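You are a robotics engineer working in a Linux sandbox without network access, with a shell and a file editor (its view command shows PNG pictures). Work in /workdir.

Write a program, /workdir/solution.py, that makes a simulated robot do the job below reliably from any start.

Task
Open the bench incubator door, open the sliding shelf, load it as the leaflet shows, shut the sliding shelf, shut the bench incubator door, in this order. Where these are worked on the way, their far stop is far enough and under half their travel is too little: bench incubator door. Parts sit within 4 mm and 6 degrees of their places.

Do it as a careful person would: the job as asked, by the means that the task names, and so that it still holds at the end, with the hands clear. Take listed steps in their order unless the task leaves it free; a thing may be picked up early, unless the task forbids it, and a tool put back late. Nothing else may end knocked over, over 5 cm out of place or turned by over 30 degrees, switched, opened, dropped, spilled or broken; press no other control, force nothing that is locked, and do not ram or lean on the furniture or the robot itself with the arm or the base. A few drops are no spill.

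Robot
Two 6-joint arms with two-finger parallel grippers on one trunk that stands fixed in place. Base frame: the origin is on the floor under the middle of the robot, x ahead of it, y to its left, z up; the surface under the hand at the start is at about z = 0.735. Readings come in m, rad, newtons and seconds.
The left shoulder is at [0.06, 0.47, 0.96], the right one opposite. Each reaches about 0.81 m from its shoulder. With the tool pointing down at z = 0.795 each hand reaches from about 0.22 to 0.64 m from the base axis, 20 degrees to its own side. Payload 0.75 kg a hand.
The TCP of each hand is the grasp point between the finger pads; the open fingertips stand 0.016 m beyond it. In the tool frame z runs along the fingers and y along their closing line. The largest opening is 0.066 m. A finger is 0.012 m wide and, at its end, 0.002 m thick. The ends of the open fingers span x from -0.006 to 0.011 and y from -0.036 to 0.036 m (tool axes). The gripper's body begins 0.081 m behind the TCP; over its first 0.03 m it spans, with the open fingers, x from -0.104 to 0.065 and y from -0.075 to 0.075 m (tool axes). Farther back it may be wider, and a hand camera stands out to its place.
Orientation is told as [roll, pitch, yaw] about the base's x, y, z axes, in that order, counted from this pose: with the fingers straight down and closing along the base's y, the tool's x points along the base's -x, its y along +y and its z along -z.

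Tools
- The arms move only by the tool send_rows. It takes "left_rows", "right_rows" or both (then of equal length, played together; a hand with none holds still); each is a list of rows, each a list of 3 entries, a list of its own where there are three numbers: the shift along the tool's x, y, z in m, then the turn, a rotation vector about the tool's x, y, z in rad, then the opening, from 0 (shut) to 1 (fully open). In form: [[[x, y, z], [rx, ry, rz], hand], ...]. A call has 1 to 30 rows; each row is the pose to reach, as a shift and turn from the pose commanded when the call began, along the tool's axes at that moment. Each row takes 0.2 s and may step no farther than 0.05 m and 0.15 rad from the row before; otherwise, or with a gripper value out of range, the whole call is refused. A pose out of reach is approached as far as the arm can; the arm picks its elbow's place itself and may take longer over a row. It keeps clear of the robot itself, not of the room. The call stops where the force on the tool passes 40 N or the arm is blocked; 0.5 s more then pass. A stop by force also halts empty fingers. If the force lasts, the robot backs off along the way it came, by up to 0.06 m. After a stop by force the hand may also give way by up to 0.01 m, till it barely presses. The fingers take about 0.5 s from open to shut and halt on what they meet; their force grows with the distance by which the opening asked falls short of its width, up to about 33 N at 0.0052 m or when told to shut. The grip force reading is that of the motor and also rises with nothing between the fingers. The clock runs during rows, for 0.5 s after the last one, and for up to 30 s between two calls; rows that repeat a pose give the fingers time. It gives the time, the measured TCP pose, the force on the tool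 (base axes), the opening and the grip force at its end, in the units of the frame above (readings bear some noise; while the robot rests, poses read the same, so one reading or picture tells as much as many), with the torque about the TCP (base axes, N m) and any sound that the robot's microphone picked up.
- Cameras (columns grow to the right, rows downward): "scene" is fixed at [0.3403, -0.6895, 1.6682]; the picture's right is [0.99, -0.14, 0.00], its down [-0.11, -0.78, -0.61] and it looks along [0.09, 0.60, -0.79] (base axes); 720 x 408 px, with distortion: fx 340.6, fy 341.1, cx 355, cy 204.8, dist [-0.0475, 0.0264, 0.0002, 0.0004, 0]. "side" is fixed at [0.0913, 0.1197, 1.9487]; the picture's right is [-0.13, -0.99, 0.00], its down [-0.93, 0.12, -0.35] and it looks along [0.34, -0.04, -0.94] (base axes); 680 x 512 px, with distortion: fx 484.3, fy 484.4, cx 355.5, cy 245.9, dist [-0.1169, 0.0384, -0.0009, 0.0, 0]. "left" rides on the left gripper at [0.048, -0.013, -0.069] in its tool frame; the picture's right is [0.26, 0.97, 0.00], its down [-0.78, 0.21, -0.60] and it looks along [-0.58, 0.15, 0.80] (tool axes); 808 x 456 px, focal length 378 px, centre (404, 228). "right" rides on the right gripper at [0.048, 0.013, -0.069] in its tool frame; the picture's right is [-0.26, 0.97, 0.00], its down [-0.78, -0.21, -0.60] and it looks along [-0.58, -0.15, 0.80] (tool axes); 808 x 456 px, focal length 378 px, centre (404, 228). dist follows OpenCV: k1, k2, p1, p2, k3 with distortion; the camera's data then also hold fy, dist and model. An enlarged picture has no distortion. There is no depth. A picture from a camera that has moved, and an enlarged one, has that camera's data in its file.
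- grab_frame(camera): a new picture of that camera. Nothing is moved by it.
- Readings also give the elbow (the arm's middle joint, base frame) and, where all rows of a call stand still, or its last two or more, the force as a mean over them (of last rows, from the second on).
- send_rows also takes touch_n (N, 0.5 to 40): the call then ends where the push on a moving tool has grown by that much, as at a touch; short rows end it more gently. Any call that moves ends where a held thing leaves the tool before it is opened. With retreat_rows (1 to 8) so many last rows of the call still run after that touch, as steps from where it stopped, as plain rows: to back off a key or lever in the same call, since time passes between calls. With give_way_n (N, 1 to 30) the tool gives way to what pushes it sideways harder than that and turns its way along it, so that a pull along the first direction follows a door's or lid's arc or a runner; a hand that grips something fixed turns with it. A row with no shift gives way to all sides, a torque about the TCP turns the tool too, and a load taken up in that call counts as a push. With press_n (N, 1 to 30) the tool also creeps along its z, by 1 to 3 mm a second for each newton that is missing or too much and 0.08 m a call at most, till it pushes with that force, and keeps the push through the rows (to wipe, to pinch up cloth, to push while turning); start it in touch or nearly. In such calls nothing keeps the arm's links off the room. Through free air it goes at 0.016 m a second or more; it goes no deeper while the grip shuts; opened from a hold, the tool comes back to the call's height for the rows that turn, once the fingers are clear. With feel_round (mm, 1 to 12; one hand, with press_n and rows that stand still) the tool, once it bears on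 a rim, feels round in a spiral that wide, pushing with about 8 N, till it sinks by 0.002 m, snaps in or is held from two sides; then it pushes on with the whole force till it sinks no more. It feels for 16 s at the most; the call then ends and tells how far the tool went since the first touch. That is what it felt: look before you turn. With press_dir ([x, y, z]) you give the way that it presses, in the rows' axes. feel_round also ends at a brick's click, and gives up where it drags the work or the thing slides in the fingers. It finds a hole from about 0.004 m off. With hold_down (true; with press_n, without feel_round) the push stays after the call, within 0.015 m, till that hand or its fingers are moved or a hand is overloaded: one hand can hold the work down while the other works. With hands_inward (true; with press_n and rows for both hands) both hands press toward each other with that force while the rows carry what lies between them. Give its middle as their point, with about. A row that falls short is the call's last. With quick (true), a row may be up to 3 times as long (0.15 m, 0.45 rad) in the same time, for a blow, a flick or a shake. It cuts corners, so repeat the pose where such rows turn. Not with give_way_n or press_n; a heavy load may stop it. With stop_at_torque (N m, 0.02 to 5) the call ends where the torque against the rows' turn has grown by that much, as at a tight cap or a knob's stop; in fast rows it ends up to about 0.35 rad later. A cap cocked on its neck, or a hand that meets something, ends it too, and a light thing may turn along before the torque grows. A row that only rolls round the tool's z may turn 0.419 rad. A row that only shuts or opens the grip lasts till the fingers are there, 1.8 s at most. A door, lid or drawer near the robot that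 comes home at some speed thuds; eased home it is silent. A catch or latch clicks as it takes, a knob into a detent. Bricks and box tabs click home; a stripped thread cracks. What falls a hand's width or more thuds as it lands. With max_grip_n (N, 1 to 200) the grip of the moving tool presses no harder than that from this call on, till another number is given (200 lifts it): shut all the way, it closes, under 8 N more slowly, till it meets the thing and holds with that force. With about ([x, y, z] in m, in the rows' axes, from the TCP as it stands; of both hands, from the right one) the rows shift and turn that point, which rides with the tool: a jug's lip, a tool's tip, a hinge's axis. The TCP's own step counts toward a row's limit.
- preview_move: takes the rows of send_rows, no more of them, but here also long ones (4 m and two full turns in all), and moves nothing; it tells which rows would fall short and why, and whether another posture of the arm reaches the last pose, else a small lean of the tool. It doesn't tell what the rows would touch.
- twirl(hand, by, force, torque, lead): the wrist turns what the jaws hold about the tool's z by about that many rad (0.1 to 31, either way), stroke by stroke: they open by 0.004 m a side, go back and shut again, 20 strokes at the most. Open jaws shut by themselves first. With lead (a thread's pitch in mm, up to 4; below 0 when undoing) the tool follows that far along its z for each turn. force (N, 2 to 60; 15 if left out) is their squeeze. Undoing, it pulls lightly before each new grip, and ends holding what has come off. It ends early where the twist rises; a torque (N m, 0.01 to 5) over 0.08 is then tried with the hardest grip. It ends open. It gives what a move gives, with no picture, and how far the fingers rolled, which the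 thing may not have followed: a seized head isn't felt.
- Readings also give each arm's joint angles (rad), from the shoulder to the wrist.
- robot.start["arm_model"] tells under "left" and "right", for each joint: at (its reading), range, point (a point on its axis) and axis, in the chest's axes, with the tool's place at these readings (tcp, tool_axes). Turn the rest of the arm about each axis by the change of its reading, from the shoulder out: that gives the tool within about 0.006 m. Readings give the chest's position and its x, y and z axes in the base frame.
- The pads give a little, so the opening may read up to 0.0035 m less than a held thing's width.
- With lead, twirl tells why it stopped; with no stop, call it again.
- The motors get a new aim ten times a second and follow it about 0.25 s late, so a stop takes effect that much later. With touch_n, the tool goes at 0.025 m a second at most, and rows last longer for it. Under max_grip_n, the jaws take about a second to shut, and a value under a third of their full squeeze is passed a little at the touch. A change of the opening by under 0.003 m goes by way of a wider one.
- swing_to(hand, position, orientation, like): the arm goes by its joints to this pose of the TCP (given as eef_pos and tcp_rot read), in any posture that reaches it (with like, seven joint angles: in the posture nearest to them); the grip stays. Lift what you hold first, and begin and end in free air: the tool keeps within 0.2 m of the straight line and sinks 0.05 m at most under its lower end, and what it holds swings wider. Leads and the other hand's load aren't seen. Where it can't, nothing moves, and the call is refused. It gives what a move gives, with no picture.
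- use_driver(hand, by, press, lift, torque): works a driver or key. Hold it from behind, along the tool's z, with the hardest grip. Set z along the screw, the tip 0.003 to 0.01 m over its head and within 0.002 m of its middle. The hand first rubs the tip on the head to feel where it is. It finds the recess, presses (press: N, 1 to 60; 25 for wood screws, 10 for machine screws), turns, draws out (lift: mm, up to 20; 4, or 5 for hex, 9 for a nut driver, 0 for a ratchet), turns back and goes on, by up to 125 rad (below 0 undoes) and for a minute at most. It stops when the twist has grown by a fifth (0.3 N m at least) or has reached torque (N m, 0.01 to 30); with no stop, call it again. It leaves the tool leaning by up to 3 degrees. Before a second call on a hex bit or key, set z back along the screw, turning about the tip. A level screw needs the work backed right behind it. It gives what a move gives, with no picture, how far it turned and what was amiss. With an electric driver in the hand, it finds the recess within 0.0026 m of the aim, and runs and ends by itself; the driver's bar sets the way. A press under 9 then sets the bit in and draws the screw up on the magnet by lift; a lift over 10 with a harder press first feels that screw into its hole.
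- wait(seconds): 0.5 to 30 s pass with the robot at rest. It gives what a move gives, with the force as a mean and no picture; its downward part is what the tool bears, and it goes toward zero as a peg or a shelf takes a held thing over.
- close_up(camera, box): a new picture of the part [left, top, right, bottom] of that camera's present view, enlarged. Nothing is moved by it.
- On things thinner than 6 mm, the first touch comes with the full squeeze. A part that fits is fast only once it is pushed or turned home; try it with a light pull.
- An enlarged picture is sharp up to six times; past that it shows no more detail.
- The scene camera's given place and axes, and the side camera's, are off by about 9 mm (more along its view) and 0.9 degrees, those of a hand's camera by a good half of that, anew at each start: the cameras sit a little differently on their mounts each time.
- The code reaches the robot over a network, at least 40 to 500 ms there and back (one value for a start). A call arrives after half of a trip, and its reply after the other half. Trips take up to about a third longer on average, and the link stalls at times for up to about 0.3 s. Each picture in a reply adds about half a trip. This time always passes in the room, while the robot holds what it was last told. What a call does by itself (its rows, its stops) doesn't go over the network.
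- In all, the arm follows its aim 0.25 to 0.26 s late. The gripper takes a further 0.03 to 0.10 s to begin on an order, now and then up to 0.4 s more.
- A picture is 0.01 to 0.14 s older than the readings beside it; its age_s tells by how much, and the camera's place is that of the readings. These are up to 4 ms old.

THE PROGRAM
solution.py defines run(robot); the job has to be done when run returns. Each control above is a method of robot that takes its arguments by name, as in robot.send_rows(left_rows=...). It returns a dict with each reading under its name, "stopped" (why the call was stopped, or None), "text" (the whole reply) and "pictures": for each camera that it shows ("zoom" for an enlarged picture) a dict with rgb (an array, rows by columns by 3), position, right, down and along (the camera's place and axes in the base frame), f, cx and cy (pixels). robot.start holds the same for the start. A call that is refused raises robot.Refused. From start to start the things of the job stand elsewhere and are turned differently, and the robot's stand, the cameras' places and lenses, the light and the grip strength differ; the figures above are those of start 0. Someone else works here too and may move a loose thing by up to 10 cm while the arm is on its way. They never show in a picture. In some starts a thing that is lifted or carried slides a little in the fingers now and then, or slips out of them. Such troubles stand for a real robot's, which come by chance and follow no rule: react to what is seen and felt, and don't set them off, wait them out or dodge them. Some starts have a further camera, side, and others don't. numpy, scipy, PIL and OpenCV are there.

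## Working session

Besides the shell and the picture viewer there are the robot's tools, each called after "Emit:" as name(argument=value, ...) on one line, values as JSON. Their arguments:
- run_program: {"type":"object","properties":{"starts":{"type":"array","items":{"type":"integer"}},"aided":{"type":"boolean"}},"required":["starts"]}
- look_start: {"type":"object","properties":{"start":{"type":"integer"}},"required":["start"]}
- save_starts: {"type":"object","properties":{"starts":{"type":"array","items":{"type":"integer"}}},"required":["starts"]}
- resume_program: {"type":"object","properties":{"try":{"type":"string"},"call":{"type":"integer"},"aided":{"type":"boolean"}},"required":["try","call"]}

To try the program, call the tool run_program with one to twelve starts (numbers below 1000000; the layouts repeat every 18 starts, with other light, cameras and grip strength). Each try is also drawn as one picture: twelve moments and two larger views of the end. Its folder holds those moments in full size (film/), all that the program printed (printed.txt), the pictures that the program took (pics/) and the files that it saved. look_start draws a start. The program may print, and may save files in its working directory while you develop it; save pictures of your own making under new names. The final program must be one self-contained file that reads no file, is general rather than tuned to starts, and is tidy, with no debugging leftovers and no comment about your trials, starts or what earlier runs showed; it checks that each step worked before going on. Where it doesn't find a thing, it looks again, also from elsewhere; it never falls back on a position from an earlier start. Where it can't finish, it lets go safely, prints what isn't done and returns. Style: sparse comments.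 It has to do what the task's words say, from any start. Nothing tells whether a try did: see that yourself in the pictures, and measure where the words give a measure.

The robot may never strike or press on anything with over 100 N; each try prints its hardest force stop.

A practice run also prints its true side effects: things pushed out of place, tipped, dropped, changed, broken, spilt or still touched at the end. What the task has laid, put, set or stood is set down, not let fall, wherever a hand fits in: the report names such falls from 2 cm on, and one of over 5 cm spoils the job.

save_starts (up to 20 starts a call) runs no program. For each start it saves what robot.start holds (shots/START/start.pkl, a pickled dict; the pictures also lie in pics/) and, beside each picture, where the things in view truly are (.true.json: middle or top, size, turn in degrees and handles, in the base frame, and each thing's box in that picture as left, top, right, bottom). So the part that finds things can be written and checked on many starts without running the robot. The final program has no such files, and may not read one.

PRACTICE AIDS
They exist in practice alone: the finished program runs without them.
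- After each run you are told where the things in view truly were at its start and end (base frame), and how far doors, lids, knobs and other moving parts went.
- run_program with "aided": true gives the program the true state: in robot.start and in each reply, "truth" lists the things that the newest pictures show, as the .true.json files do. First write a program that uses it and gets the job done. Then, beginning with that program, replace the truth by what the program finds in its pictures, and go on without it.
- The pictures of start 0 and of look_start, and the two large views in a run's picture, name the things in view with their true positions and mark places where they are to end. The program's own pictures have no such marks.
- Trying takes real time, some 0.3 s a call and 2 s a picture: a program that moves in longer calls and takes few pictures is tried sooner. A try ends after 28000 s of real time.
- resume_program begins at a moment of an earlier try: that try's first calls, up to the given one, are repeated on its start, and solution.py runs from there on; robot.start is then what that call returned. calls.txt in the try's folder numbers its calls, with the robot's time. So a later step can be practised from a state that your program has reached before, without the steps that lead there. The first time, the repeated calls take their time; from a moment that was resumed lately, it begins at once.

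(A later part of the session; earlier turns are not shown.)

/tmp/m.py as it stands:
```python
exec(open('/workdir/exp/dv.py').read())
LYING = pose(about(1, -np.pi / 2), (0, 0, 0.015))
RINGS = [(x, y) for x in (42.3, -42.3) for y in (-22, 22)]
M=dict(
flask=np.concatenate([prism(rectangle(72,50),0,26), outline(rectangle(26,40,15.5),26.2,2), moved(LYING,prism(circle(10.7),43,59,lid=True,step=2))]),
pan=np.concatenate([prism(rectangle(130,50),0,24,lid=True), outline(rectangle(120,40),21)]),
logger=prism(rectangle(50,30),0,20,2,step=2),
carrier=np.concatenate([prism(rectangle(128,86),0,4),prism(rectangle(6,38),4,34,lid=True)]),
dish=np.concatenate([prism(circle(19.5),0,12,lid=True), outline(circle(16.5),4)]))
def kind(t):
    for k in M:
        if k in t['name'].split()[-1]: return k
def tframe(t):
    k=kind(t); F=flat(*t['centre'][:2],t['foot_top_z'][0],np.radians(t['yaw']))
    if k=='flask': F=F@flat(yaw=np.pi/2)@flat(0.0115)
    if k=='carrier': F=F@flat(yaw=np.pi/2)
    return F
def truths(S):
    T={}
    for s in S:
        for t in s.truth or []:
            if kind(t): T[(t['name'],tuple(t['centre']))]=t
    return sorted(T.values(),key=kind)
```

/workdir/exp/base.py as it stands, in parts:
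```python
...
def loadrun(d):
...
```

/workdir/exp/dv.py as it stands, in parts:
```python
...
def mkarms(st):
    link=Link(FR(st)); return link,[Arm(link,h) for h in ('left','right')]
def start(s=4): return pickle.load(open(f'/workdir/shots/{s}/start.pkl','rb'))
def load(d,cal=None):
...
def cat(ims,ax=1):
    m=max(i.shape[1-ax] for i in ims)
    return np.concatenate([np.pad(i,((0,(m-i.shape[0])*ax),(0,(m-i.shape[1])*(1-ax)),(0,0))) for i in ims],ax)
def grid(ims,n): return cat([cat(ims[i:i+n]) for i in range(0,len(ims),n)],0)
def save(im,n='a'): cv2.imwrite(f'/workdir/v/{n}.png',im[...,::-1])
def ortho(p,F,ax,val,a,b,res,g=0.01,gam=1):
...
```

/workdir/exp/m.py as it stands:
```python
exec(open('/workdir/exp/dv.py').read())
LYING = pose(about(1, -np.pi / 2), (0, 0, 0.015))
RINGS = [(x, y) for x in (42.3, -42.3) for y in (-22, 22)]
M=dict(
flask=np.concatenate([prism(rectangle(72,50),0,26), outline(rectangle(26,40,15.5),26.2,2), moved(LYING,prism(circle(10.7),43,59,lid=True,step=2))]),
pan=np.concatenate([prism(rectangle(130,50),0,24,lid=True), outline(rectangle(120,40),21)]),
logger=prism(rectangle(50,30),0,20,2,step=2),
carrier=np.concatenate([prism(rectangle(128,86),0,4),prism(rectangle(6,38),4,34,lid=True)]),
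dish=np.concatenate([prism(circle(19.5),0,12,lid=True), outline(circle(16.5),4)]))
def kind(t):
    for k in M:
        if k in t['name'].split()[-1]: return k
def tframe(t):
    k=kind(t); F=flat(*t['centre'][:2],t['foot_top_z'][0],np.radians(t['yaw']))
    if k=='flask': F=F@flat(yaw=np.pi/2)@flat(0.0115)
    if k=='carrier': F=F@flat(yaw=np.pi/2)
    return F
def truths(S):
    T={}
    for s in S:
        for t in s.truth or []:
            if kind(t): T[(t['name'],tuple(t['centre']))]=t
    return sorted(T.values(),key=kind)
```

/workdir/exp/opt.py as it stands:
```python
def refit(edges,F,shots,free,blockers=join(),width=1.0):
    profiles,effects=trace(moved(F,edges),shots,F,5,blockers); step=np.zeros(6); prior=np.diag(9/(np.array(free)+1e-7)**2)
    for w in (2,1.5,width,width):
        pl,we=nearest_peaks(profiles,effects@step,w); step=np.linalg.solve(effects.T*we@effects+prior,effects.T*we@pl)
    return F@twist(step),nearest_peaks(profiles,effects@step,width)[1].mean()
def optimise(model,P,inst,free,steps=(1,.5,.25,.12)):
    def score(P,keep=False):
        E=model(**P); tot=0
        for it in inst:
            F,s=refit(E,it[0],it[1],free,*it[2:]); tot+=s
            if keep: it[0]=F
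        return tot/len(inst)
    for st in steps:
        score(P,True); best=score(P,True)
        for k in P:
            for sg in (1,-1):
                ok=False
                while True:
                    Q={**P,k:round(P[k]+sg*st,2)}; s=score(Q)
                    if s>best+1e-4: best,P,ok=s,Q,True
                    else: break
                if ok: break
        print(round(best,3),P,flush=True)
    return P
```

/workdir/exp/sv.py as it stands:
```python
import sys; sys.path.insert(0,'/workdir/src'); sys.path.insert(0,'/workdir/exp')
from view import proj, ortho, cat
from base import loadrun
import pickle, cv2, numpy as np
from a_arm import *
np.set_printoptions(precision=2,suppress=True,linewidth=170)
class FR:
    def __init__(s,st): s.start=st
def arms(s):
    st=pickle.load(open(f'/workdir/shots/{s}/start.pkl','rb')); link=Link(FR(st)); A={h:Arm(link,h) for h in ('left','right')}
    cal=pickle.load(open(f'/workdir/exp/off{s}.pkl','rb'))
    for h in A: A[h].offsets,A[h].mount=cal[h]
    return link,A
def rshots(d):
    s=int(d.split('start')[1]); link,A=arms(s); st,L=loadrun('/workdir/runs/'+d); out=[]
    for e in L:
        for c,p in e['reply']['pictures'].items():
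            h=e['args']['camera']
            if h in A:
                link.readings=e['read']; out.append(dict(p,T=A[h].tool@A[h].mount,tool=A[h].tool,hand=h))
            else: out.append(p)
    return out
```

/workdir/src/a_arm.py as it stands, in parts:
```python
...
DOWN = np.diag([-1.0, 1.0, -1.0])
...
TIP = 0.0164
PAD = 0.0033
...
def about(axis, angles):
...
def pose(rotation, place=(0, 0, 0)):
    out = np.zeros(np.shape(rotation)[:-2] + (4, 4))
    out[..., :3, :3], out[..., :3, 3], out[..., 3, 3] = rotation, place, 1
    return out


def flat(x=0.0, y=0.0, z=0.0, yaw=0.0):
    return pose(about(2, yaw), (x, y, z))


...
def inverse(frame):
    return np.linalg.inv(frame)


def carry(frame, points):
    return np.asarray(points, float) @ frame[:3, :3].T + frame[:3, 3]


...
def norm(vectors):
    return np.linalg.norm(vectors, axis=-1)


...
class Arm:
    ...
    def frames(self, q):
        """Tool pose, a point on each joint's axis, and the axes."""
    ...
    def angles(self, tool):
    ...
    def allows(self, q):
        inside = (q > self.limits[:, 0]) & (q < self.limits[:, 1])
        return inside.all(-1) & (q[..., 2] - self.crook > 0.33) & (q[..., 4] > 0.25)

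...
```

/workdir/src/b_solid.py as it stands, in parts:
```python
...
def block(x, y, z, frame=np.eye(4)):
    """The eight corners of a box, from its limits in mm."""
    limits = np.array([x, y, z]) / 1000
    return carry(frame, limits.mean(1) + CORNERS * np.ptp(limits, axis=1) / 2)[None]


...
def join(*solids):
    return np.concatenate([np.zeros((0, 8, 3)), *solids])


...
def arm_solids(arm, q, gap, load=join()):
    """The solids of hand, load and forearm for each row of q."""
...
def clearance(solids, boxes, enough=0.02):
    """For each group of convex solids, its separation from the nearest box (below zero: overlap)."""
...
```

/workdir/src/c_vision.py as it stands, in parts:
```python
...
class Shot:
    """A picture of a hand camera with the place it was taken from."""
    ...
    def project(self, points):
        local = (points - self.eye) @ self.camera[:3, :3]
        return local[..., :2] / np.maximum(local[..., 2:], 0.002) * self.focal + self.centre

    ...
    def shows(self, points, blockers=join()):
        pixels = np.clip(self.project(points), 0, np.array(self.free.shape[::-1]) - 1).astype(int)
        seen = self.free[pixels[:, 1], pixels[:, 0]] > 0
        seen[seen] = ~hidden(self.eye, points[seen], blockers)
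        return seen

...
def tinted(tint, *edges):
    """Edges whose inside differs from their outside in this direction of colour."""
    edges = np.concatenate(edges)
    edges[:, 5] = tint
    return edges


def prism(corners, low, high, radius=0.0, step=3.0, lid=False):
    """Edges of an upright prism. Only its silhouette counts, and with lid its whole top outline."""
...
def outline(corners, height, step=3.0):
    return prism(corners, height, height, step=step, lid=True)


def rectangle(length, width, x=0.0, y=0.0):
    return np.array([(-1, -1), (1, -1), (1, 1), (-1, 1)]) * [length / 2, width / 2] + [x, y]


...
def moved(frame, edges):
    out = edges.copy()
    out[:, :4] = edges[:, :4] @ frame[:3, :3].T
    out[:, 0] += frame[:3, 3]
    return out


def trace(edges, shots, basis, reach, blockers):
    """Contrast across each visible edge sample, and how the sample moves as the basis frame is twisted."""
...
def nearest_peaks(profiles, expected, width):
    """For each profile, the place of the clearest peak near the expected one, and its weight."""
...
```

View /workdir/v/a.png

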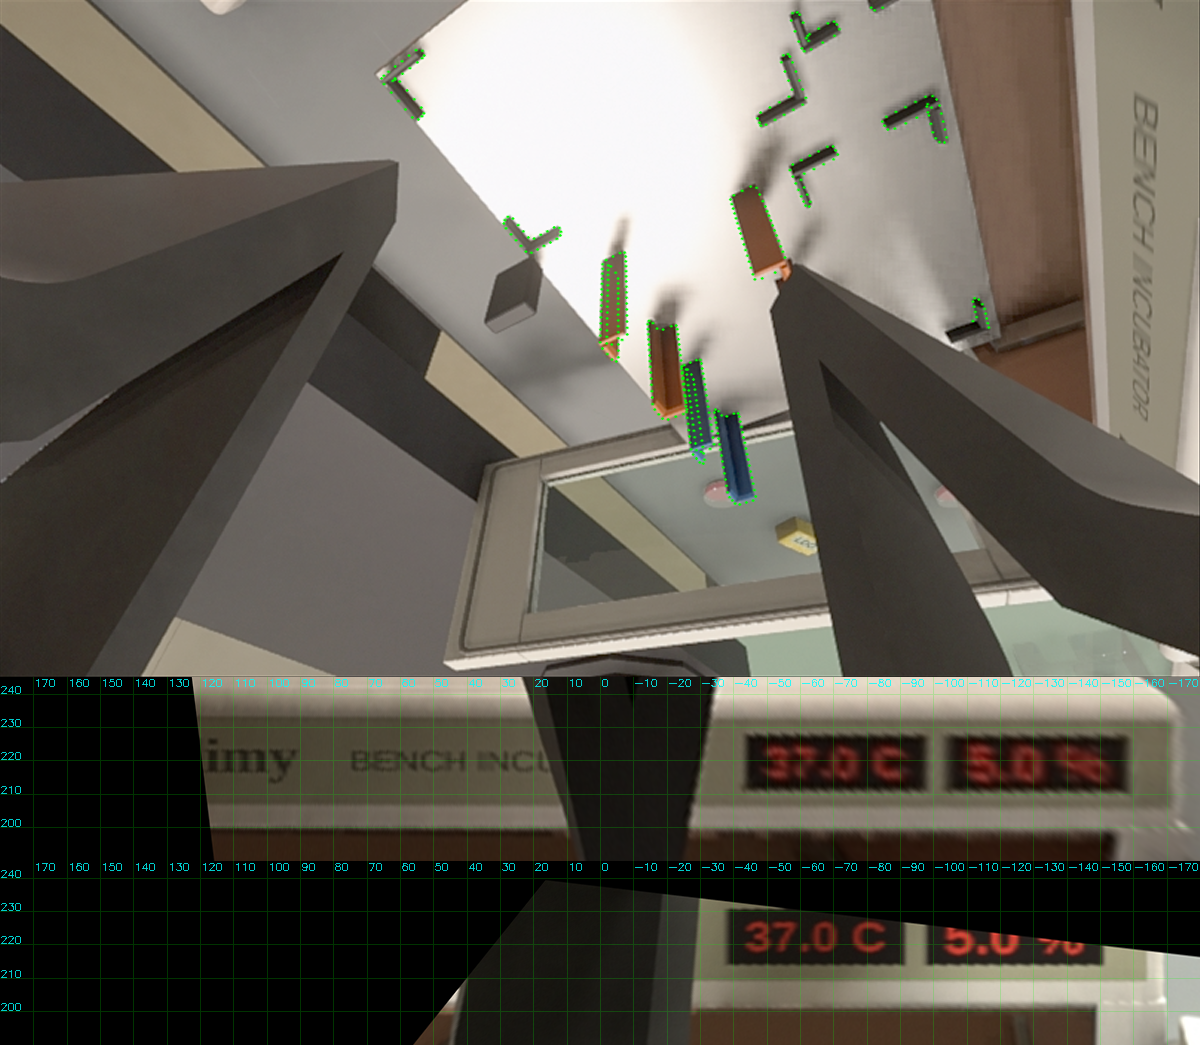

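```bash
cd /workdir
cat > /tmp/t.py <<'E'
exec(open('/workdir/exp/m.py').read()); exec(open('/workdir/exp/opt.py').read())
C=np.concatenate; OR=np.array((1,0,-1.)); LI=np.full(3,.6)
S1=load('009_start4',cal='/workdir/runs/015_start4/cal.pkl')[1][2:]; S0=load('015_start4')[1]
Cb=flat(.632-.2032,.05,.8239,np.radians(-.2))@flat(.2032-.115,0,-.088); print(Cb[:3,3]*1e3)
FRONT=pose(np.array([[0,0,-1],[-1,0,0],[0,1,0.]]))
def fr(y,z,w,h,x): return moved(FRONT,outline(rectangle(w,h,-y,z),-x,5))
def go(name,model,P,S,F=Cb,bl=join()):
    def score(P,w):
        p=trace(moved(F,model(**P)),S,F,9,bl)[0]; return nearest_peaks(p,np.zeros(len(p)),w)[1].mean()
    from scipy.optimize import minimize
    ks=list(P); x=np.array([P[k] for k in ks],float)
    S=[s for s in S if s.shows(moved(F,model(**P))[:,0]).mean()>.15 and norm(s.eye-carry(F,model(**P)[:,0].mean(0)))<.42]
    for w,st in ((3,2),(1.2,.7)):
        r=minimize(lambda x:-score(dict(zip(ks,x)),w),x,method='Nelder-Mead',options=dict(initial_simplex=np.r_[[x],x+np.eye(len(x))*st],maxfev=170,xatol=.05)); x=r.x
    print(name,len(S),round(-r.fun,2),dict(zip(ks,x.round(1).tolist())),flush=True); return moved(F,model(**dict(zip(ks,x))))
if sys.argv[1]=='0':
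  go('disp',lambda y1,y2,z,w,h,x:tinted(-LI,fr(y1,z,w,h,x),fr(y2,z,w,h,x)),dict(y1=-65,y2=-123.5,z=221,w=52,h=16,x=-3),S0+S1)
  go('strip',lambda y,z,w,h,x:tinted(-LI,fr(y,z,w,h,x)),dict(y=0,z=220,w=320,h=24,x=-2),S0+S1)
  go('open',lambda y,z,w,h,x:tinted(-LI,fr(y,z,w,h,x)),dict(y=0,z=138,w=288,h=123,x=-1),S1+load('008_start4',cal='/workdir/runs/015_start4/cal.pkl')[1][-6:])
else:
  go('body',lambda x0,x1,w,z0,z1,r:tinted(LI,prism(rectangle(x1-x0,w,(x0+x1)/2),z0,z1,abs(r),8)),dict(x0=-1,x1=240,w=326,z0=65,z1=237,r=3),S0+S1)
  D=Cb@flat(-.0075,-.170,0,np.radians(80.1))
  go('door',lambda x0,x1,y0,y1,z1:tinted(LI,outline(rectangle(x1-x0,y1-y0,(x0+x1)/2,(y0+y1)/2),z1,6)),dict(x0=-14,x1=0,y0=8,y1=335,z1=206),S1,D)
  D=Cb@flat(-.0075,-.170,0,0)
  go('door0',lambda x0,x1,y0,y1,z1:tinted(LI,outline(rectangle(x1-x0,y1-y0,(x0+x1)/2,(y0+y1)/2),z1,6)),dict(x0=-14,x1=0,y0=8,y1=335,z1=206),S0,D)
  ss=sorted(S0,key=lambda s:-s.shows(carry(Cb,np.array([[x,y,.236] for x in (-.05,0,.1,.2) for y in (-.16,-.08,0,.08,.16)]))).mean())
  save(cat([ortho(s,Cb,2,z,(.2,-.2),(x1,-.07),.0005,.02) for s,z,x1 in ((ss[0],.237,.28),(ss[1],.206,.28))]))
E
export OMP_NUM_THREADS=1; python3 /tmp/t.py 0 & python3 /tmp/t.py 1; wait
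```

```text
[517.    49.69 735.9 ]
disp 17 0.79 {'y1': -65.1, 'y2': -123.4, 'z': 224.1, 'w': 51.9, 'h': 16.2, 'x': -3.9}
[517.    49.69 735.9 ]
body 14 0.13 {'x0': -0.4, 'x1': 236.9, 'w': 324.7, 'z0': 68.0, 'z1': 243.6, 'r': -0.7}
strip 21 0.6 {'y': -0.7, 'z': 221.8, 'w': 322.5, 'h': 21.0, 'x': -4.0}
door 7 0.62 {'x0': -14.0, 'x1': 0.7, 'y0': 8.9, 'y1': 334.1, 'z1': 206.3}
door0 9 0.75 {'x0': -14.2, 'x1': 0.4, 'y0': 8.4, 'y1': 335.0, 'z1': 206.9}
open 14 0.37 {'y': 0.3, 'z': 142.1, 'w': 292.3, 'h': 124.8, 'x': -4.0}
```

View /workdir/v/a.png

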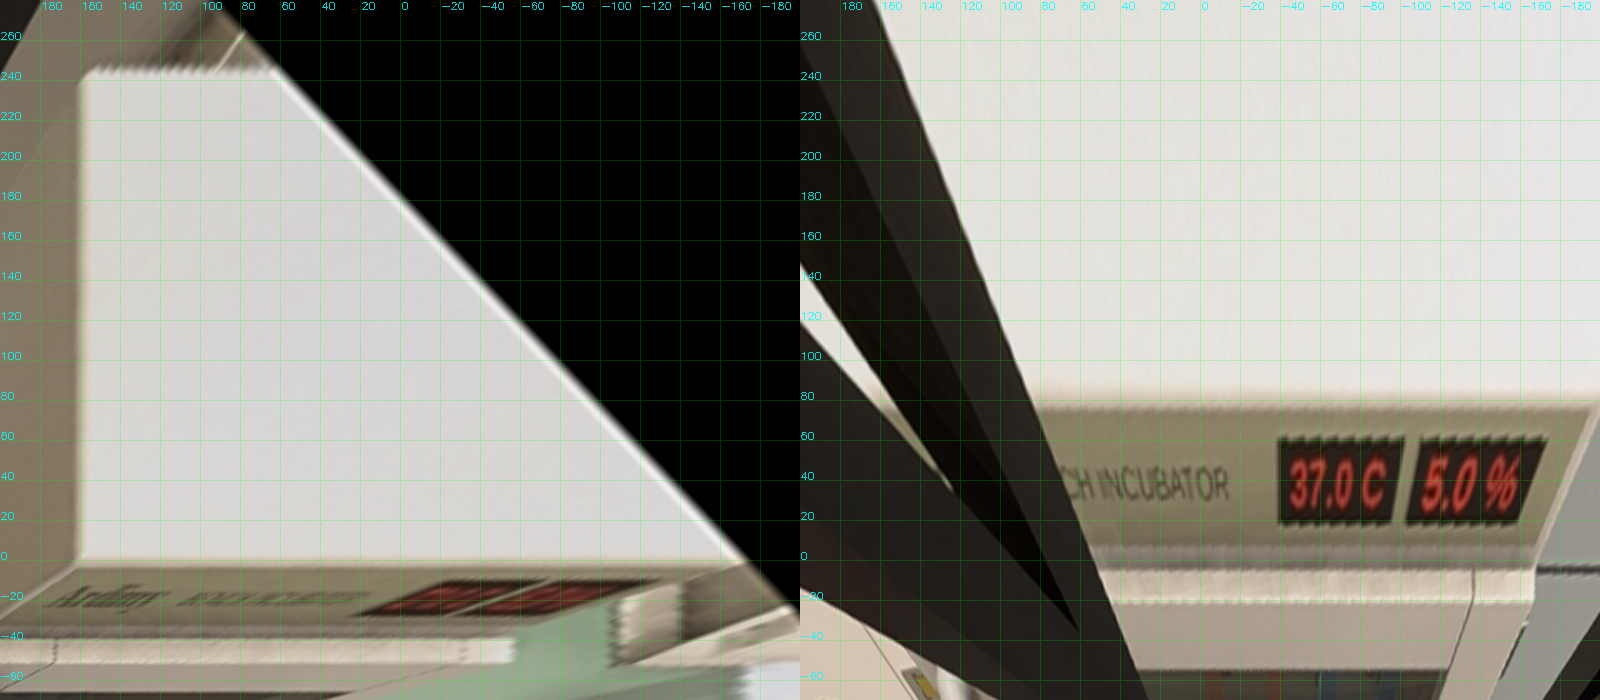

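```bash
cd /workdir
cat > src/e_scene.py <<'E'


# ---------------------------------------------------------------- what is on the bench

TABLE = 0.735
TRAY_HEIGHT = 0.024
LIGHT, PINK, ORANGE, YELLOW = np.array([(0.6, 0.6, 0.6), (1.4, -1, -0.4), (1, 0, -1), (0.5, 0.5, -1)])
BLUE = -ORANGE


class Nest:
    """Four corner guides on the shelf, in mm."""

    def __init__(self, x, y, length, width, arm, height, tint):
        self.frame, self.height = flat(x / 1000, y / 1000), height / 1000
        shape = np.array([(0, 0), (0, -arm), (2.3, -arm), (2.3, 2.3), (-arm, 2.3), (-arm, 0)]) + [length / 2, width / 2]
        corners = [(shape * [i, j] + [x, y], i * j) for i in (1, -1) for j in (1, -1)]
        self.edges = tinted(tint, *[prism(corner[::way], 0, height) for corner, way in corners])
        self.solid = join(*[block(*corner[[k, 3]].T, (0, height)) for corner, _ in corners for k in (1, 5)])


NESTS = {"pan": Nest(64.2, -52.6, 53, 133, 16, 7.5, -LIGHT), "logger": Nest(74.5, 89, 33, 53, 10, 7, -LIGHT),
         "carrier": Nest(-17.7, 89, 131, 89, 16, 6, -LIGHT), "orange": Nest(-20, -12.7, 75.3, 53.3, 10, 60.5, ORANGE),
         "blue": Nest(-20, -99, 75.3, 53.3, 10, 60.5, BLUE)}
WELLS = [(42, 22.25), (42, -22.25), (-42, -22.25), (-42, 22.25)]
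WELL_FLOOR, WELL_DEPTH = 0.004, 0.005

SHELF = join(block((-90, 92), (-138, 138), (-4, 0)), *[nest.solid for nest in NESTS.values()])
SHELF_HANDLE = block((-115, -91), (27, 35), (0, 37))
SHELF_EDGES = np.concatenate([nest.edges for nest in NESTS.values()])

FRONT = pose(np.array([[0, 0, -1], [-1, 0, 0], [0, 1, 0]]))
CABINET = join(block((0, 245), (-164, 164), (204, 239)), block((0, 245), (-164, 164), (0, 79)),
               block((0, 245), (146, 164), (0, 239)), block((0, 245), (-164, -146), (0, 239)),
               block((225, 245), (-164, 164), (0, 239)), block((-10, 4), (-177, -163), (65, 207)))
CABINET_EDGES = moved(FRONT, tinted(-LIGHT, outline(rectangle(52, 16.2, 65.1, 224.1), 0.4),
                                    outline(rectangle(52, 16.2, 123.4, 224.1), 0.4),
                                    outline(rectangle(322, 21.5, 0, 222), 0.4, 6)))
DOOR = block((-14, 1), (8.5, 335), (65, 206))
DOOR_HANDLE = block((-53, -14), (303, 317), (100, 192))
DOOR_EDGES = tinted(LIGHT, outline(rectangle(14.6, 326.2, -6.8, 171.6), 206.6, 4))
E
cat > exp/gs.py <<'E'
exec(open('/workdir/exp/dv.py').read())
link,A=mkarms(start(4))
def grasp(x,y,z,yaw,pitch,flip,roll=0):
    return flat(x/1e3,y/1e3,z/1e3,yaw)@pose(about(0,roll)@about(1,pitch)@about(2,flip*np.pi)@DOWN)@flat(-PAD,0,0.005-TIP)
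FL=join(block((-36,36),(-25,25),(0,26)),block((-59,-36),(-10.5,10.5),(4,25.5)))
def world(out,have,y0=.05,ang=80):
    Cb=flat(.51,y0,.735); D=Cb@flat(.1187-out,0,.088); Dr=Cb@flat(-.0038,-.17,0,np.radians(ang))
    B=[carry(Cb,CABINET),carry(Dr,join(DOOR,DOOR_HANDLE)),carry(D,join(SHELF,SHELF_HANDLE)),block((-200,180),(-900,900),(0,838)),block((260,520),(y0*1e3+200,y0*1e3+445),(0,785)),block((585,900),(y0*1e3+195,900),(0,1020))]
    for h in have:
        if h=='pan': B.append(block((-25,25),(-65,65),(0,24),D@NESTS[h].frame))
        elif h=='logger': B.append(block((-15,15),(-25,25),(0,20),D@NESTS[h].frame))
        elif h=='carrier': B+=[block((-64,64),(-43,43),(0,4),D@NESTS[h].frame),block((-3,3),(-19,19),(0,34),D@NESTS[h].frame)]
        elif h[0]=='d':
            for yy in (0,.785): B+=[block((-19.5,19.5),(-8,8),(4,16),D@NESTS['carrier'].frame@flat(*np.array(WELLS[int(h[1])])/1e3,0,yy+k)) for k in (0,1.571)]
        else: B+=[carry(D@NESTS[h[:-1]].frame@flat(z=.026*k),FL) for k in range(int(h[-1]))]
    return D,join(*B)
def clear(a,Ts,gap,B):
    Ts=np.array(Ts); q=a.angles(Ts); ok=a.allows(q)&(q[:,4]>.45); c=np.full(len(Ts),-.05)
    if ok.any(): c[ok]=clearance(arm_solids(a,q[ok],gap),B,.012)
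    return c,q
def show(P,c,q,n=6):
    for i in np.argsort(-c,kind='stable')[:n]: print('   ',np.array(P[i]),round(c[i]*1e3,1),q[i])
E
cat > /tmp/t.py <<'E'
exec(open('/workdir/exp/gs.py').read())
for out in (.196,.203):
  for have in ([],):
    D,B=world(out,have,0); N=D@NESTS['pan'].frame
    for tilt in (0,4,8,12):
        P=list(itertools.product((0,15,30,45,55),(13,17),(.3,.5,.6,.7,.8,.9,1.0,1.15,1.3),(0,1)))
        F=N@flat(-.025)@pose(about(1,-np.radians(tilt)))@flat(.025,yaw=np.pi/2)
        T=[F@grasp(x,0,z,0,p,f) for x,z,p,f in P]
        c,q=clear(A[0],T,.056,B); c=np.minimum(c,clear(A[0],flat(z=.011)@np.array(T),.05,B)[0])
        print('pan',out,have,tilt)
        for f in (0,1): show(P,np.where(np.array(P)[:,3]==f,c,-1),q,3)
E
OMP_NUM_THREADS=1 python3 /tmp/t.py
```

```text
pan 0.196 [] 0
    [30.  17.   0.5  0. ] -18.4 [-0.73  1.03  0.68 -0.41  1.12 -2.18]
    [45.  17.   0.5  0. ] -18.5 [-0.71  0.96  0.8  -0.43  1.07 -2.13]
    [55.  17.   0.5  0. ] -18.6 [-0.69  0.93  0.87 -0.44  1.05 -2.1 ]
    [45.  13.   0.5  1. ] -19.3 [-0.72  0.99  0.76 -0.42  1.09  1.  ]
    [55.  13.   0.5  1. ] -19.4 [-0.7   0.95  0.83 -0.43  1.06  1.03]
    [30.  17.   0.5  1. ] -22.1 [-0.73  1.05  0.62 -0.4   1.15  0.94]
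pan 0.196 [] 4
    [15.  13.   0.5  0. ] -17.8 [-0.76  1.03  0.69 -0.36  1.05 -2.19]
    [45.  13.   0.5  0. ] -17.8 [-0.72  0.91  0.91 -0.4   0.96 -2.11]
    [30.  13.   0.5  0. ] -17.8 [-0.74  0.97  0.81 -0.38  1.   -2.15]
    [30.  17.   0.9  1. ] -19.4 [-0.66  0.88  1.15 -1.06  0.75  1.63]
    [30.  13.   0.9  1. ] -19.7 [-0.66  0.88  1.14 -1.06  0.75  1.64]
    [15.  13.   0.9  1. ] -20.2 [-0.68  0.92  1.08 -1.03  0.75  1.58]
pan 0.196 [] 8
    [55.  13.   0.8  0. ] -12.1 [-0.65  0.8   1.27 -0.96  0.68 -1.51]
    [55.  17.   0.8  0. ] -12.1 [-0.65  0.79  1.27 -0.95  0.68 -1.52]
    [45.  13.   0.8  0. ] -12.7 [-0.66  0.82  1.23 -0.94  0.68 -1.54]
    [ 0.  13.   0.9  1. ] -14.2 [-0.71  0.92  1.06 -1.02  0.68  1.6 ]
    [45.  13.   0.9  1. ] -14.2 [-0.65  0.82  1.26 -1.13  0.68  1.78]
    [55.  13.   0.9  1. ] -14.9 [-0.63  0.8   1.3  -1.15  0.69  1.82]
pan 0.196 [] 12
    [55.  13.   0.9  0. ] -9.6 [-0.64  0.78  1.36 -1.22  0.63 -1.19]
    [55.  17.   0.9  0. ] -10.7 [-0.64  0.77  1.37 -1.22  0.63 -1.2 ]
    [45.  13.   0.9  0. ] -11.6 [-0.65  0.8   1.33 -1.2   0.62 -1.23]
    [45. 13.  1.  1.] -12.3 [-0.64  0.82  1.35 -1.39  0.67  2.09]
    [55. 13.  1.  1.] -12.7 [-0.62  0.8   1.38 -1.41  0.68  2.12]
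    [30.   13.    1.15  1.  ] -14.4 [-0.63  0.88  1.31 -1.62  0.76  2.29]
pan 0.203 [] 0
    [30.  17.   0.5  0. ] -16.2 [-0.73  0.99  0.75 -0.41  1.09 -2.17]
    [45.  17.   0.5  0. ] -16.5 [-0.72  0.94  0.86 -0.43  1.05 -2.12]
    [55.  13.   0.3  0. ] -16.7 [-0.75  1.05  0.6  -0.23  1.3  -2.28]
    [30.  13.   0.5  1. ] -18.1 [-0.74  1.02  0.7  -0.41  1.1   0.95]
    [45.  13.   0.5  1. ] -18.1 [-0.72  0.96  0.82 -0.42  1.06  1.  ]
    [55.  13.   0.5  1. ] -18.1 [-0.71  0.92  0.89 -0.44  1.04  1.03]
pan 0.203 [] 4
    [15.  17.   0.9  0. ] -13.0 [-0.68  0.89  1.14 -1.06  0.73 -1.52]
    [55.  13.   0.8  0. ] -13.2 [-0.64  0.81  1.25 -0.95  0.74 -1.57]
    [55.  17.   0.8  0. ] -13.5 [-0.64  0.8   1.25 -0.94  0.74 -1.58]
    [30.  17.   0.9  1. ] -12.7 [-0.67  0.86  1.18 -1.08  0.73  1.65]
    [15.  13.   0.9  1. ] -13.0 [-0.69  0.9   1.12 -1.05  0.73  1.6 ]
    [15.  17.   0.9  1. ] -13.0 [-0.69  0.89  1.12 -1.04  0.73  1.59]
pan 0.203 [] 8
    [55.  13.   0.8  0. ] -8.1 [-0.66  0.78  1.31 -0.97  0.66 -1.49]
    [55.  17.   0.9  0. ] -8.8 [-0.63  0.78  1.35 -1.18  0.68 -1.28]
    [45.  13.   0.9  0. ] -9.2 [-0.65  0.81  1.31 -1.17  0.67 -1.31]
    [45. 17.  1.  1.] -11.2 [-0.63  0.81  1.34 -1.35  0.71  1.99]
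    [55. 17.  1.  1.] -11.6 [-0.62  0.79  1.37 -1.36  0.72  2.03]
    [45. 13.  1.  1.] -11.9 [-0.63  0.82  1.33 -1.36  0.71  2.  ]
pan 0.203 [] 12
    [55. 13.  1.  0.] -6.2 [-0.62  0.79  1.42 -1.45  0.67 -0.97]
    [55. 17.  1.  0.] -6.2 [-0.62  0.78  1.42 -1.44  0.67 -0.98]
    [55.  13.   0.9  0. ] -6.8 [-0.64  0.77  1.4  -1.25  0.62 -1.17]
    [45.   17.    1.15  1.  ] -8.1 [-0.61  0.83  1.4  -1.65  0.78  2.35]
    [45.   13.    1.15  1.  ] -8.9 [-0.61  0.84  1.4  -1.65  0.78  2.35]
    [55.   17.    1.15  1.  ] -9.0 [-0.6   0.82  1.44 -1.65  0.79  2.37]
```

```bash
cd /workdir && cat >> exp/gs.py <<'E'
NAMES='f+ fb+ f- fb- rail motor d405 cam wrist fore'.split()
def why(a,T,gap,B,D):
    So=arm_solids(a,a.angles(T)[None],gap)[0]; out=[]
    for n,s in zip(NAMES,So):
        c=[clearance(s[None,None],b[None])[0] for b in B]; i=np.argmin(c)
        if c[i]<.004: out.append(f'{n}:{c[i]*1e3:.1f}@{(carry(inverse(D),B[i].mean(0))*1e3).round().astype(int).tolist()}')
    return ' '.join(out)
E
cat > /tmp/t.py <<'E'
exec(open('/workdir/exp/gs.py').read())
D,B=world(.203,[],0); N=D@NESTS['pan'].frame
for tilt in (0,10):
  F=N@flat(-.025)@pose(about(1,-np.radians(tilt)))@flat(.025,yaw=np.pi/2)
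  for x in (0,55):
    for p in (0,.7,1.0,1.3):
      for f in (0,1):
        T=F@grasp(x,0,13,0,p,f); print(tilt,x,p,f,A[0].allows(A[0].angles(T)),why(A[0],T,.056,B,D))
E
OMP_NUM_THREADS=1 python3 /tmp/t.py
```

```text
0 0 0 0 False f+:-1.5@[1, 0, -2] f-:-1.5@[1, 0, -2] rail:3.6@[207, 0, 134]
0 0 0 1 False f+:-2.2@[45, 15, 4] f-:-2.0@[1, 0, -2]
0 0 0.7 0 True f+:-4.4@[19, -36, 30] fb+:-8.7@[19, 10, 30] motor:2.1@[207, 0, 134] cam:-5.9@[207, 0, 134] wrist:-26.7@[207, 0, 134] fore:-8.7@[207, 0, 134]
0 0 0.7 1 True f-:-4.7@[19, 10, 30] fb-:-8.7@[19, 10, 30] rail:0.2@[207, 0, 134] motor:2.1@[207, 0, 134] d405:-0.9@[207, 0, 134] wrist:-26.8@[207, 0, 134] fore:-6.5@[207, 0, 134]
0 0 1.0 0 True f+:-8.7@[19, 10, 30] fb+:-8.7@[14, 15, 30] rail:2.8@[14, 15, 30] d405:-23.1@[1, 0, -2] cam:-4.2@[207, 0, 134] wrist:-22.2@[207, 0, 134] fore:-19.9@[207, 0, 134]
0 0 1.0 1 True f-:-8.7@[19, 10, 30] fb-:-8.7@[14, 15, 30] rail:2.8@[14, 15, 30] motor:2.1@[207, 0, 134] d405:-0.9@[207, 0, 134] cam:0.5@[49, 51, 3] wrist:-21.6@[207, 0, 134] fore:-19.2@[207, 0, 134]
0 0 1.3 0 True f+:-8.7@[19, 10, 30] fb+:-8.7@[14, 15, 30] f-:-0.8@[84, 15, 4] fb-:-0.8@[84, 15, 4] motor:-4.8@[57, 66, 4] d405:-24.6@[1, 0, -2] wrist:-27.1@[207, 155, 32] fore:-23.1@[207, 155, 32]
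0 0 1.3 1 True f+:-0.8@[84, 15, 4] fb+:-0.8@[84, 15, 4] f-:-8.7@[19, 10, 30] fb-:-8.7@[14, 15, 30] d405:-0.9@[207, 0, 134] cam:-22.3@[1, 0, -2] wrist:-27.1@[207, 155, 32] fore:-21.4@[207, 155, 32]
0 55 0 0 False f+:-6.5@[14, 15, 30] f-:3.4@[84, 15, 4] rail:-1.4@[207, 0, 134] wrist:1.6@[207, 0, 134]
0 55 0 1 False f+:2.9@[1, 0, -2] f-:-3.4@[14, 15, 30] rail:-0.8@[207, 0, 134] wrist:1.0@[207, 0, 134]
0 55 0.7 0 True f+:-2.5@[14, 15, 30] f-:-0.8@[92, 7, 4] motor:2.1@[207, 0, 134] d405:-0.9@[207, 155, 32] cam:-5.9@[207, 0, 134] wrist:-24.7@[207, 0, 134] fore:-7.7@[207, 0, 134]
0 55 0.7 1 True f+:-0.8@[92, 7, 4] f-:-2.4@[14, 15, 30] rail:0.2@[207, 0, 134] motor:2.1@[207, 0, 134] d405:-0.9@[207, 0, 134] wrist:-25.0@[207, 0, 134] fore:-5.0@[207, 0, 134]
0 55 1.0 0 True f+:-0.8@[37, 7, 4] f-:-0.8@[92, 7, 4] motor:2.1@[207, 155, 32] d405:-3.6@[1, 0, -2] cam:-4.2@[207, 0, 134] wrist:-25.4@[207, 155, 32] fore:-9.8@[207, 0, 134]
0 55 1.0 1 True f+:-0.8@[92, 7, 4] f-:-0.8@[37, 7, 4] motor:2.1@[207, 0, 134] d405:-0.9@[207, 0, 134] cam:1.5@[57, 112, 4] wrist:-25.0@[207, 155, 32] fore:-12.1@[207, 0, 134]
0 55 1.3 0 True f+:-0.8@[45, 15, 4] f-:-1.1@[87, 61, 4] fb-:-1.1@[92, 66, 4] motor:-2.4@[49, 127, 3] d405:-0.9@[207, 0, -48] wrist:-25.5@[207, 155, 32] fore:2.7@[207, 155, 32]
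0 55 1.3 1 True f+:-1.1@[87, 61, 4] fb+:-1.1@[92, 66, 4] f-:-0.9@[41, 43, 3] motor:2.1@[207, 155, 32] d405:-0.9@[207, 0, 134] cam:-22.3@[1, 0, -2] wrist:-26.8@[207, 155, 32] fore:0.8@[207, 155, 32]
10 0 0 0 False f+:0.3@[1, 0, -2] rail:-5.0@[207, 0, 134]
10 0 0 1 False f-:-0.3@[1, 0, -2] rail:-2.1@[207, 0, 134]
10 0 0.7 0 True f+:-15.3@[19, -36, 30] fb+:-10.9@[19, 10, 30] rail:-6.2@[207, 0, 134] wrist:-4.9@[207, 0, 134]
10 0 0.7 1 True f-:-15.3@[19, -36, 30] fb-:-10.9@[19, 10, 30] rail:-15.4@[207, 0, 134] wrist:-4.3@[207, 0, 134]
10 0 1.0 0 True f+:-11.0@[19, 10, 30] fb+:-17.1@[14, 15, 30] rail:0.3@[14, 15, 30] d405:-22.1@[1, 0, -2] wrist:-6.6@[207, 0, 134] fore:-0.0@[207, 0, 134]
10 0 1.0 1 True f-:-11.2@[19, 10, 30] fb-:-17.3@[14, 15, 30] rail:0.3@[14, 15, 30] cam:1.4@[41, 43, 3] wrist:-6.3@[207, 0, 134] fore:1.5@[207, 0, 134]
10 0 1.3 0 True f+:-11.5@[19, 10, 30] fb+:-14.9@[19, 10, 30] motor:-1.8@[57, 66, 4] d405:-32.3@[1, 0, -2] wrist:-15.4@[207, 155, 32] fore:-13.9@[207, 155, 32]
10 0 1.3 1 True f-:-11.5@[19, 10, 30] fb-:-14.8@[19, 10, 30] cam:-22.0@[1, 0, -2] wrist:-14.2@[207, 155, 32] fore:-12.8@[207, 155, 32]
10 55 0 0 False f+:-16.0@[14, 15, 30] rail:-20.4@[207, 0, 134]
10 55 0 1 False f-:-18.5@[14, 15, 30] rail:-19.7@[207, 0, 134]
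10 55 0.7 0 True f+:-8.7@[19, 10, 30] rail:-6.2@[207, 0, 134] d405:3.6@[207, 155, 32] wrist:-2.6@[207, 0, 134]
10 55 0.7 1 True f-:-8.5@[19, 10, 30] rail:-15.4@[207, 0, 134] wrist:-2.3@[207, 0, 134]
10 55 1.0 0 True f+:-2.3@[14, 15, 30] d405:-4.2@[207, 0, -48] wrist:-8.2@[207, 155, 32]
10 55 1.0 1 True f-:-2.2@[14, 15, 30] rail:2.8@[207, 0, 134] wrist:-7.6@[207, 0, 134]
10 55 1.3 0 True f+:-1.8@[41, 43, 3] fb+:-0.3@[1, 0, -2] motor:-2.1@[49, 127, 3] d405:-11.4@[207, 0, -48] wrist:-17.4@[207, 155, 32]
10 55 1.3 1 True f-:-2.1@[41, 43, 3] fb-:-0.7@[1, 0, -2] cam:-22.0@[1, 0, -2] wrist:-16.3@[207, 155, 32]
```

```bash
cd /workdir && cat exp/e6.py exp/gm.py; cat > /tmp/t.py <<'E'
exec(open('/workdir/exp/dv.py').read())
d='/workdir/runs/010_start4'; st,L=loadrun(d); link,A=mkarms(start(4)); c=pickle.load(open('/workdir/runs/015_start4/cal.pkl','rb'))
for a in A: a.offsets,a.mount,a.given_mount=c[a.name]
ims=[]
for e in L:
    for cam,p in e['reply']['pictures'].items():
        h=e['args']['camera']; link.readings=e['read']; s=Shot(A[h=='right'],p); o=A[h=='left']
        So=arm_solids(o,o.q[None],o.gap)[0]; w=o.frames(o.q)[1][5]
        if not s.shows(np.array([w,carry(o.tool,[0,0,-.13])])).all(): continue
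        im=(255*(s.rgb/255.)**.5).astype(np.uint8); c0=s.project(carry(o.tool,[0,0,-.15])); k=norm(s.eye-w)*5.5*378/s.focal
        M=np.array([[k,0,200-k*c0[0]],[0,k,250-k*c0[1]]]); im=cv2.warpAffine(im,M,(400,500),flags=cv2.INTER_CUBIC)
        for b,col in zip(So[4:],[(0,255,0)]*4+[(255,0,0),(0,0,255)]):
            if col==(0,0,255): b=b.copy(); b[:4]=b[4:]+(b[:4]-b[4:])*.3
            u=(s.project(b)*k+M[:,2]).astype(np.int32); cv2.polylines(im,[cv2.convexHull(u)],True,col,1,cv2.LINE_AA)
        ims.append(im)
print(len(ims)); save(grid(ims[:8],4))
E
OMP_NUM_THREADS=1 python3 /tmp/t.py
```

```text
    R.opening = 0.05
    X = np.array([0.33, -0.17, 1.0])
    go(R, flat(*X) @ pose(DOWN))
    for h, yaws in ((0.085, (0, np.pi / 2, np.pi * .999, -np.pi / 2, -np.pi / 4)), (0.17, (0, np.pi / 2))):
        go(L, aim(L, X + [0, 0, h], 0.3, -1.57 + 0.2, -1.15))
        for yaw in yaws:
            go(R, flat(*X, yaw) @ pose(DOWN)); L.look(); zoom(L, X + [0, 0, h - 0.02], 2.2)
    go(L, aim(L, X + [0, 0, .085], 0.3, -1.57 + 0.2, -1.15))
    go(R, flat(0.33, -0.12, 1.08, np.pi / 2) @ pose(about(1, -1.5) @ DOWN)); L.look(); zoom(L, X + [0, 0, .11], 1.8)
from sv import *
S=pickle.load(open('grip.pkl','rb'))
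def loft(secs):
    R=[np.array([[x0,y0,z],[x1,y0,z],[x1,y1,z],[x0,y1,z]],float) for z,x0,x1,y0,y1 in secs]; E=[]
    for r in R: E+=[(r[i],r[(i+1)%4]) for i in range(4)]
    for a,b in zip(R,R[1:]): E+=[(a[i],b[i]) for i in range(4)]
    return np.array(E)
f=loft([(16.4,-1.7,8.5,0,2),(-46,-22,29,0,26),(-60,-17,24,0,26),(-61,-17,24,0,23),(-75,-17,24,0,23)])+[0,24.85,0]
parts=[f,f*[1,-1,1],loft([(-75,-20,26,-75,75),(-97.5,-28,28,-75,75)]),loft([(-97,-38,14,-15,15),(-133,-38,14,-15,15)]),loft([(-88,-116,-63,-22,22),(-138,-116,-63,-22,22)]),loft([(-68,42,65,3,26),(-91,42,65,3,26)])]
ims=[]
for k in (1,3,5,7,9,15):
    p=S[k]; im=p['rgb'][...,::-1].copy()
    for P in parts:
        for a,b in proj(p,P/1e3): cv2.line(im,tuple((a*16).astype(int)),tuple((b*16).astype(int)),(0,255,0),1,cv2.LINE_AA,4)
    ims.append(cv2.resize(im[::-1,::-1],(808,456),interpolation=cv2.INTER_AREA))
cv2.imwrite('../v/a.png',cat([cat(ims[:2]),cat(ims[2:4]),cat(ims[4:])],0))
11
```

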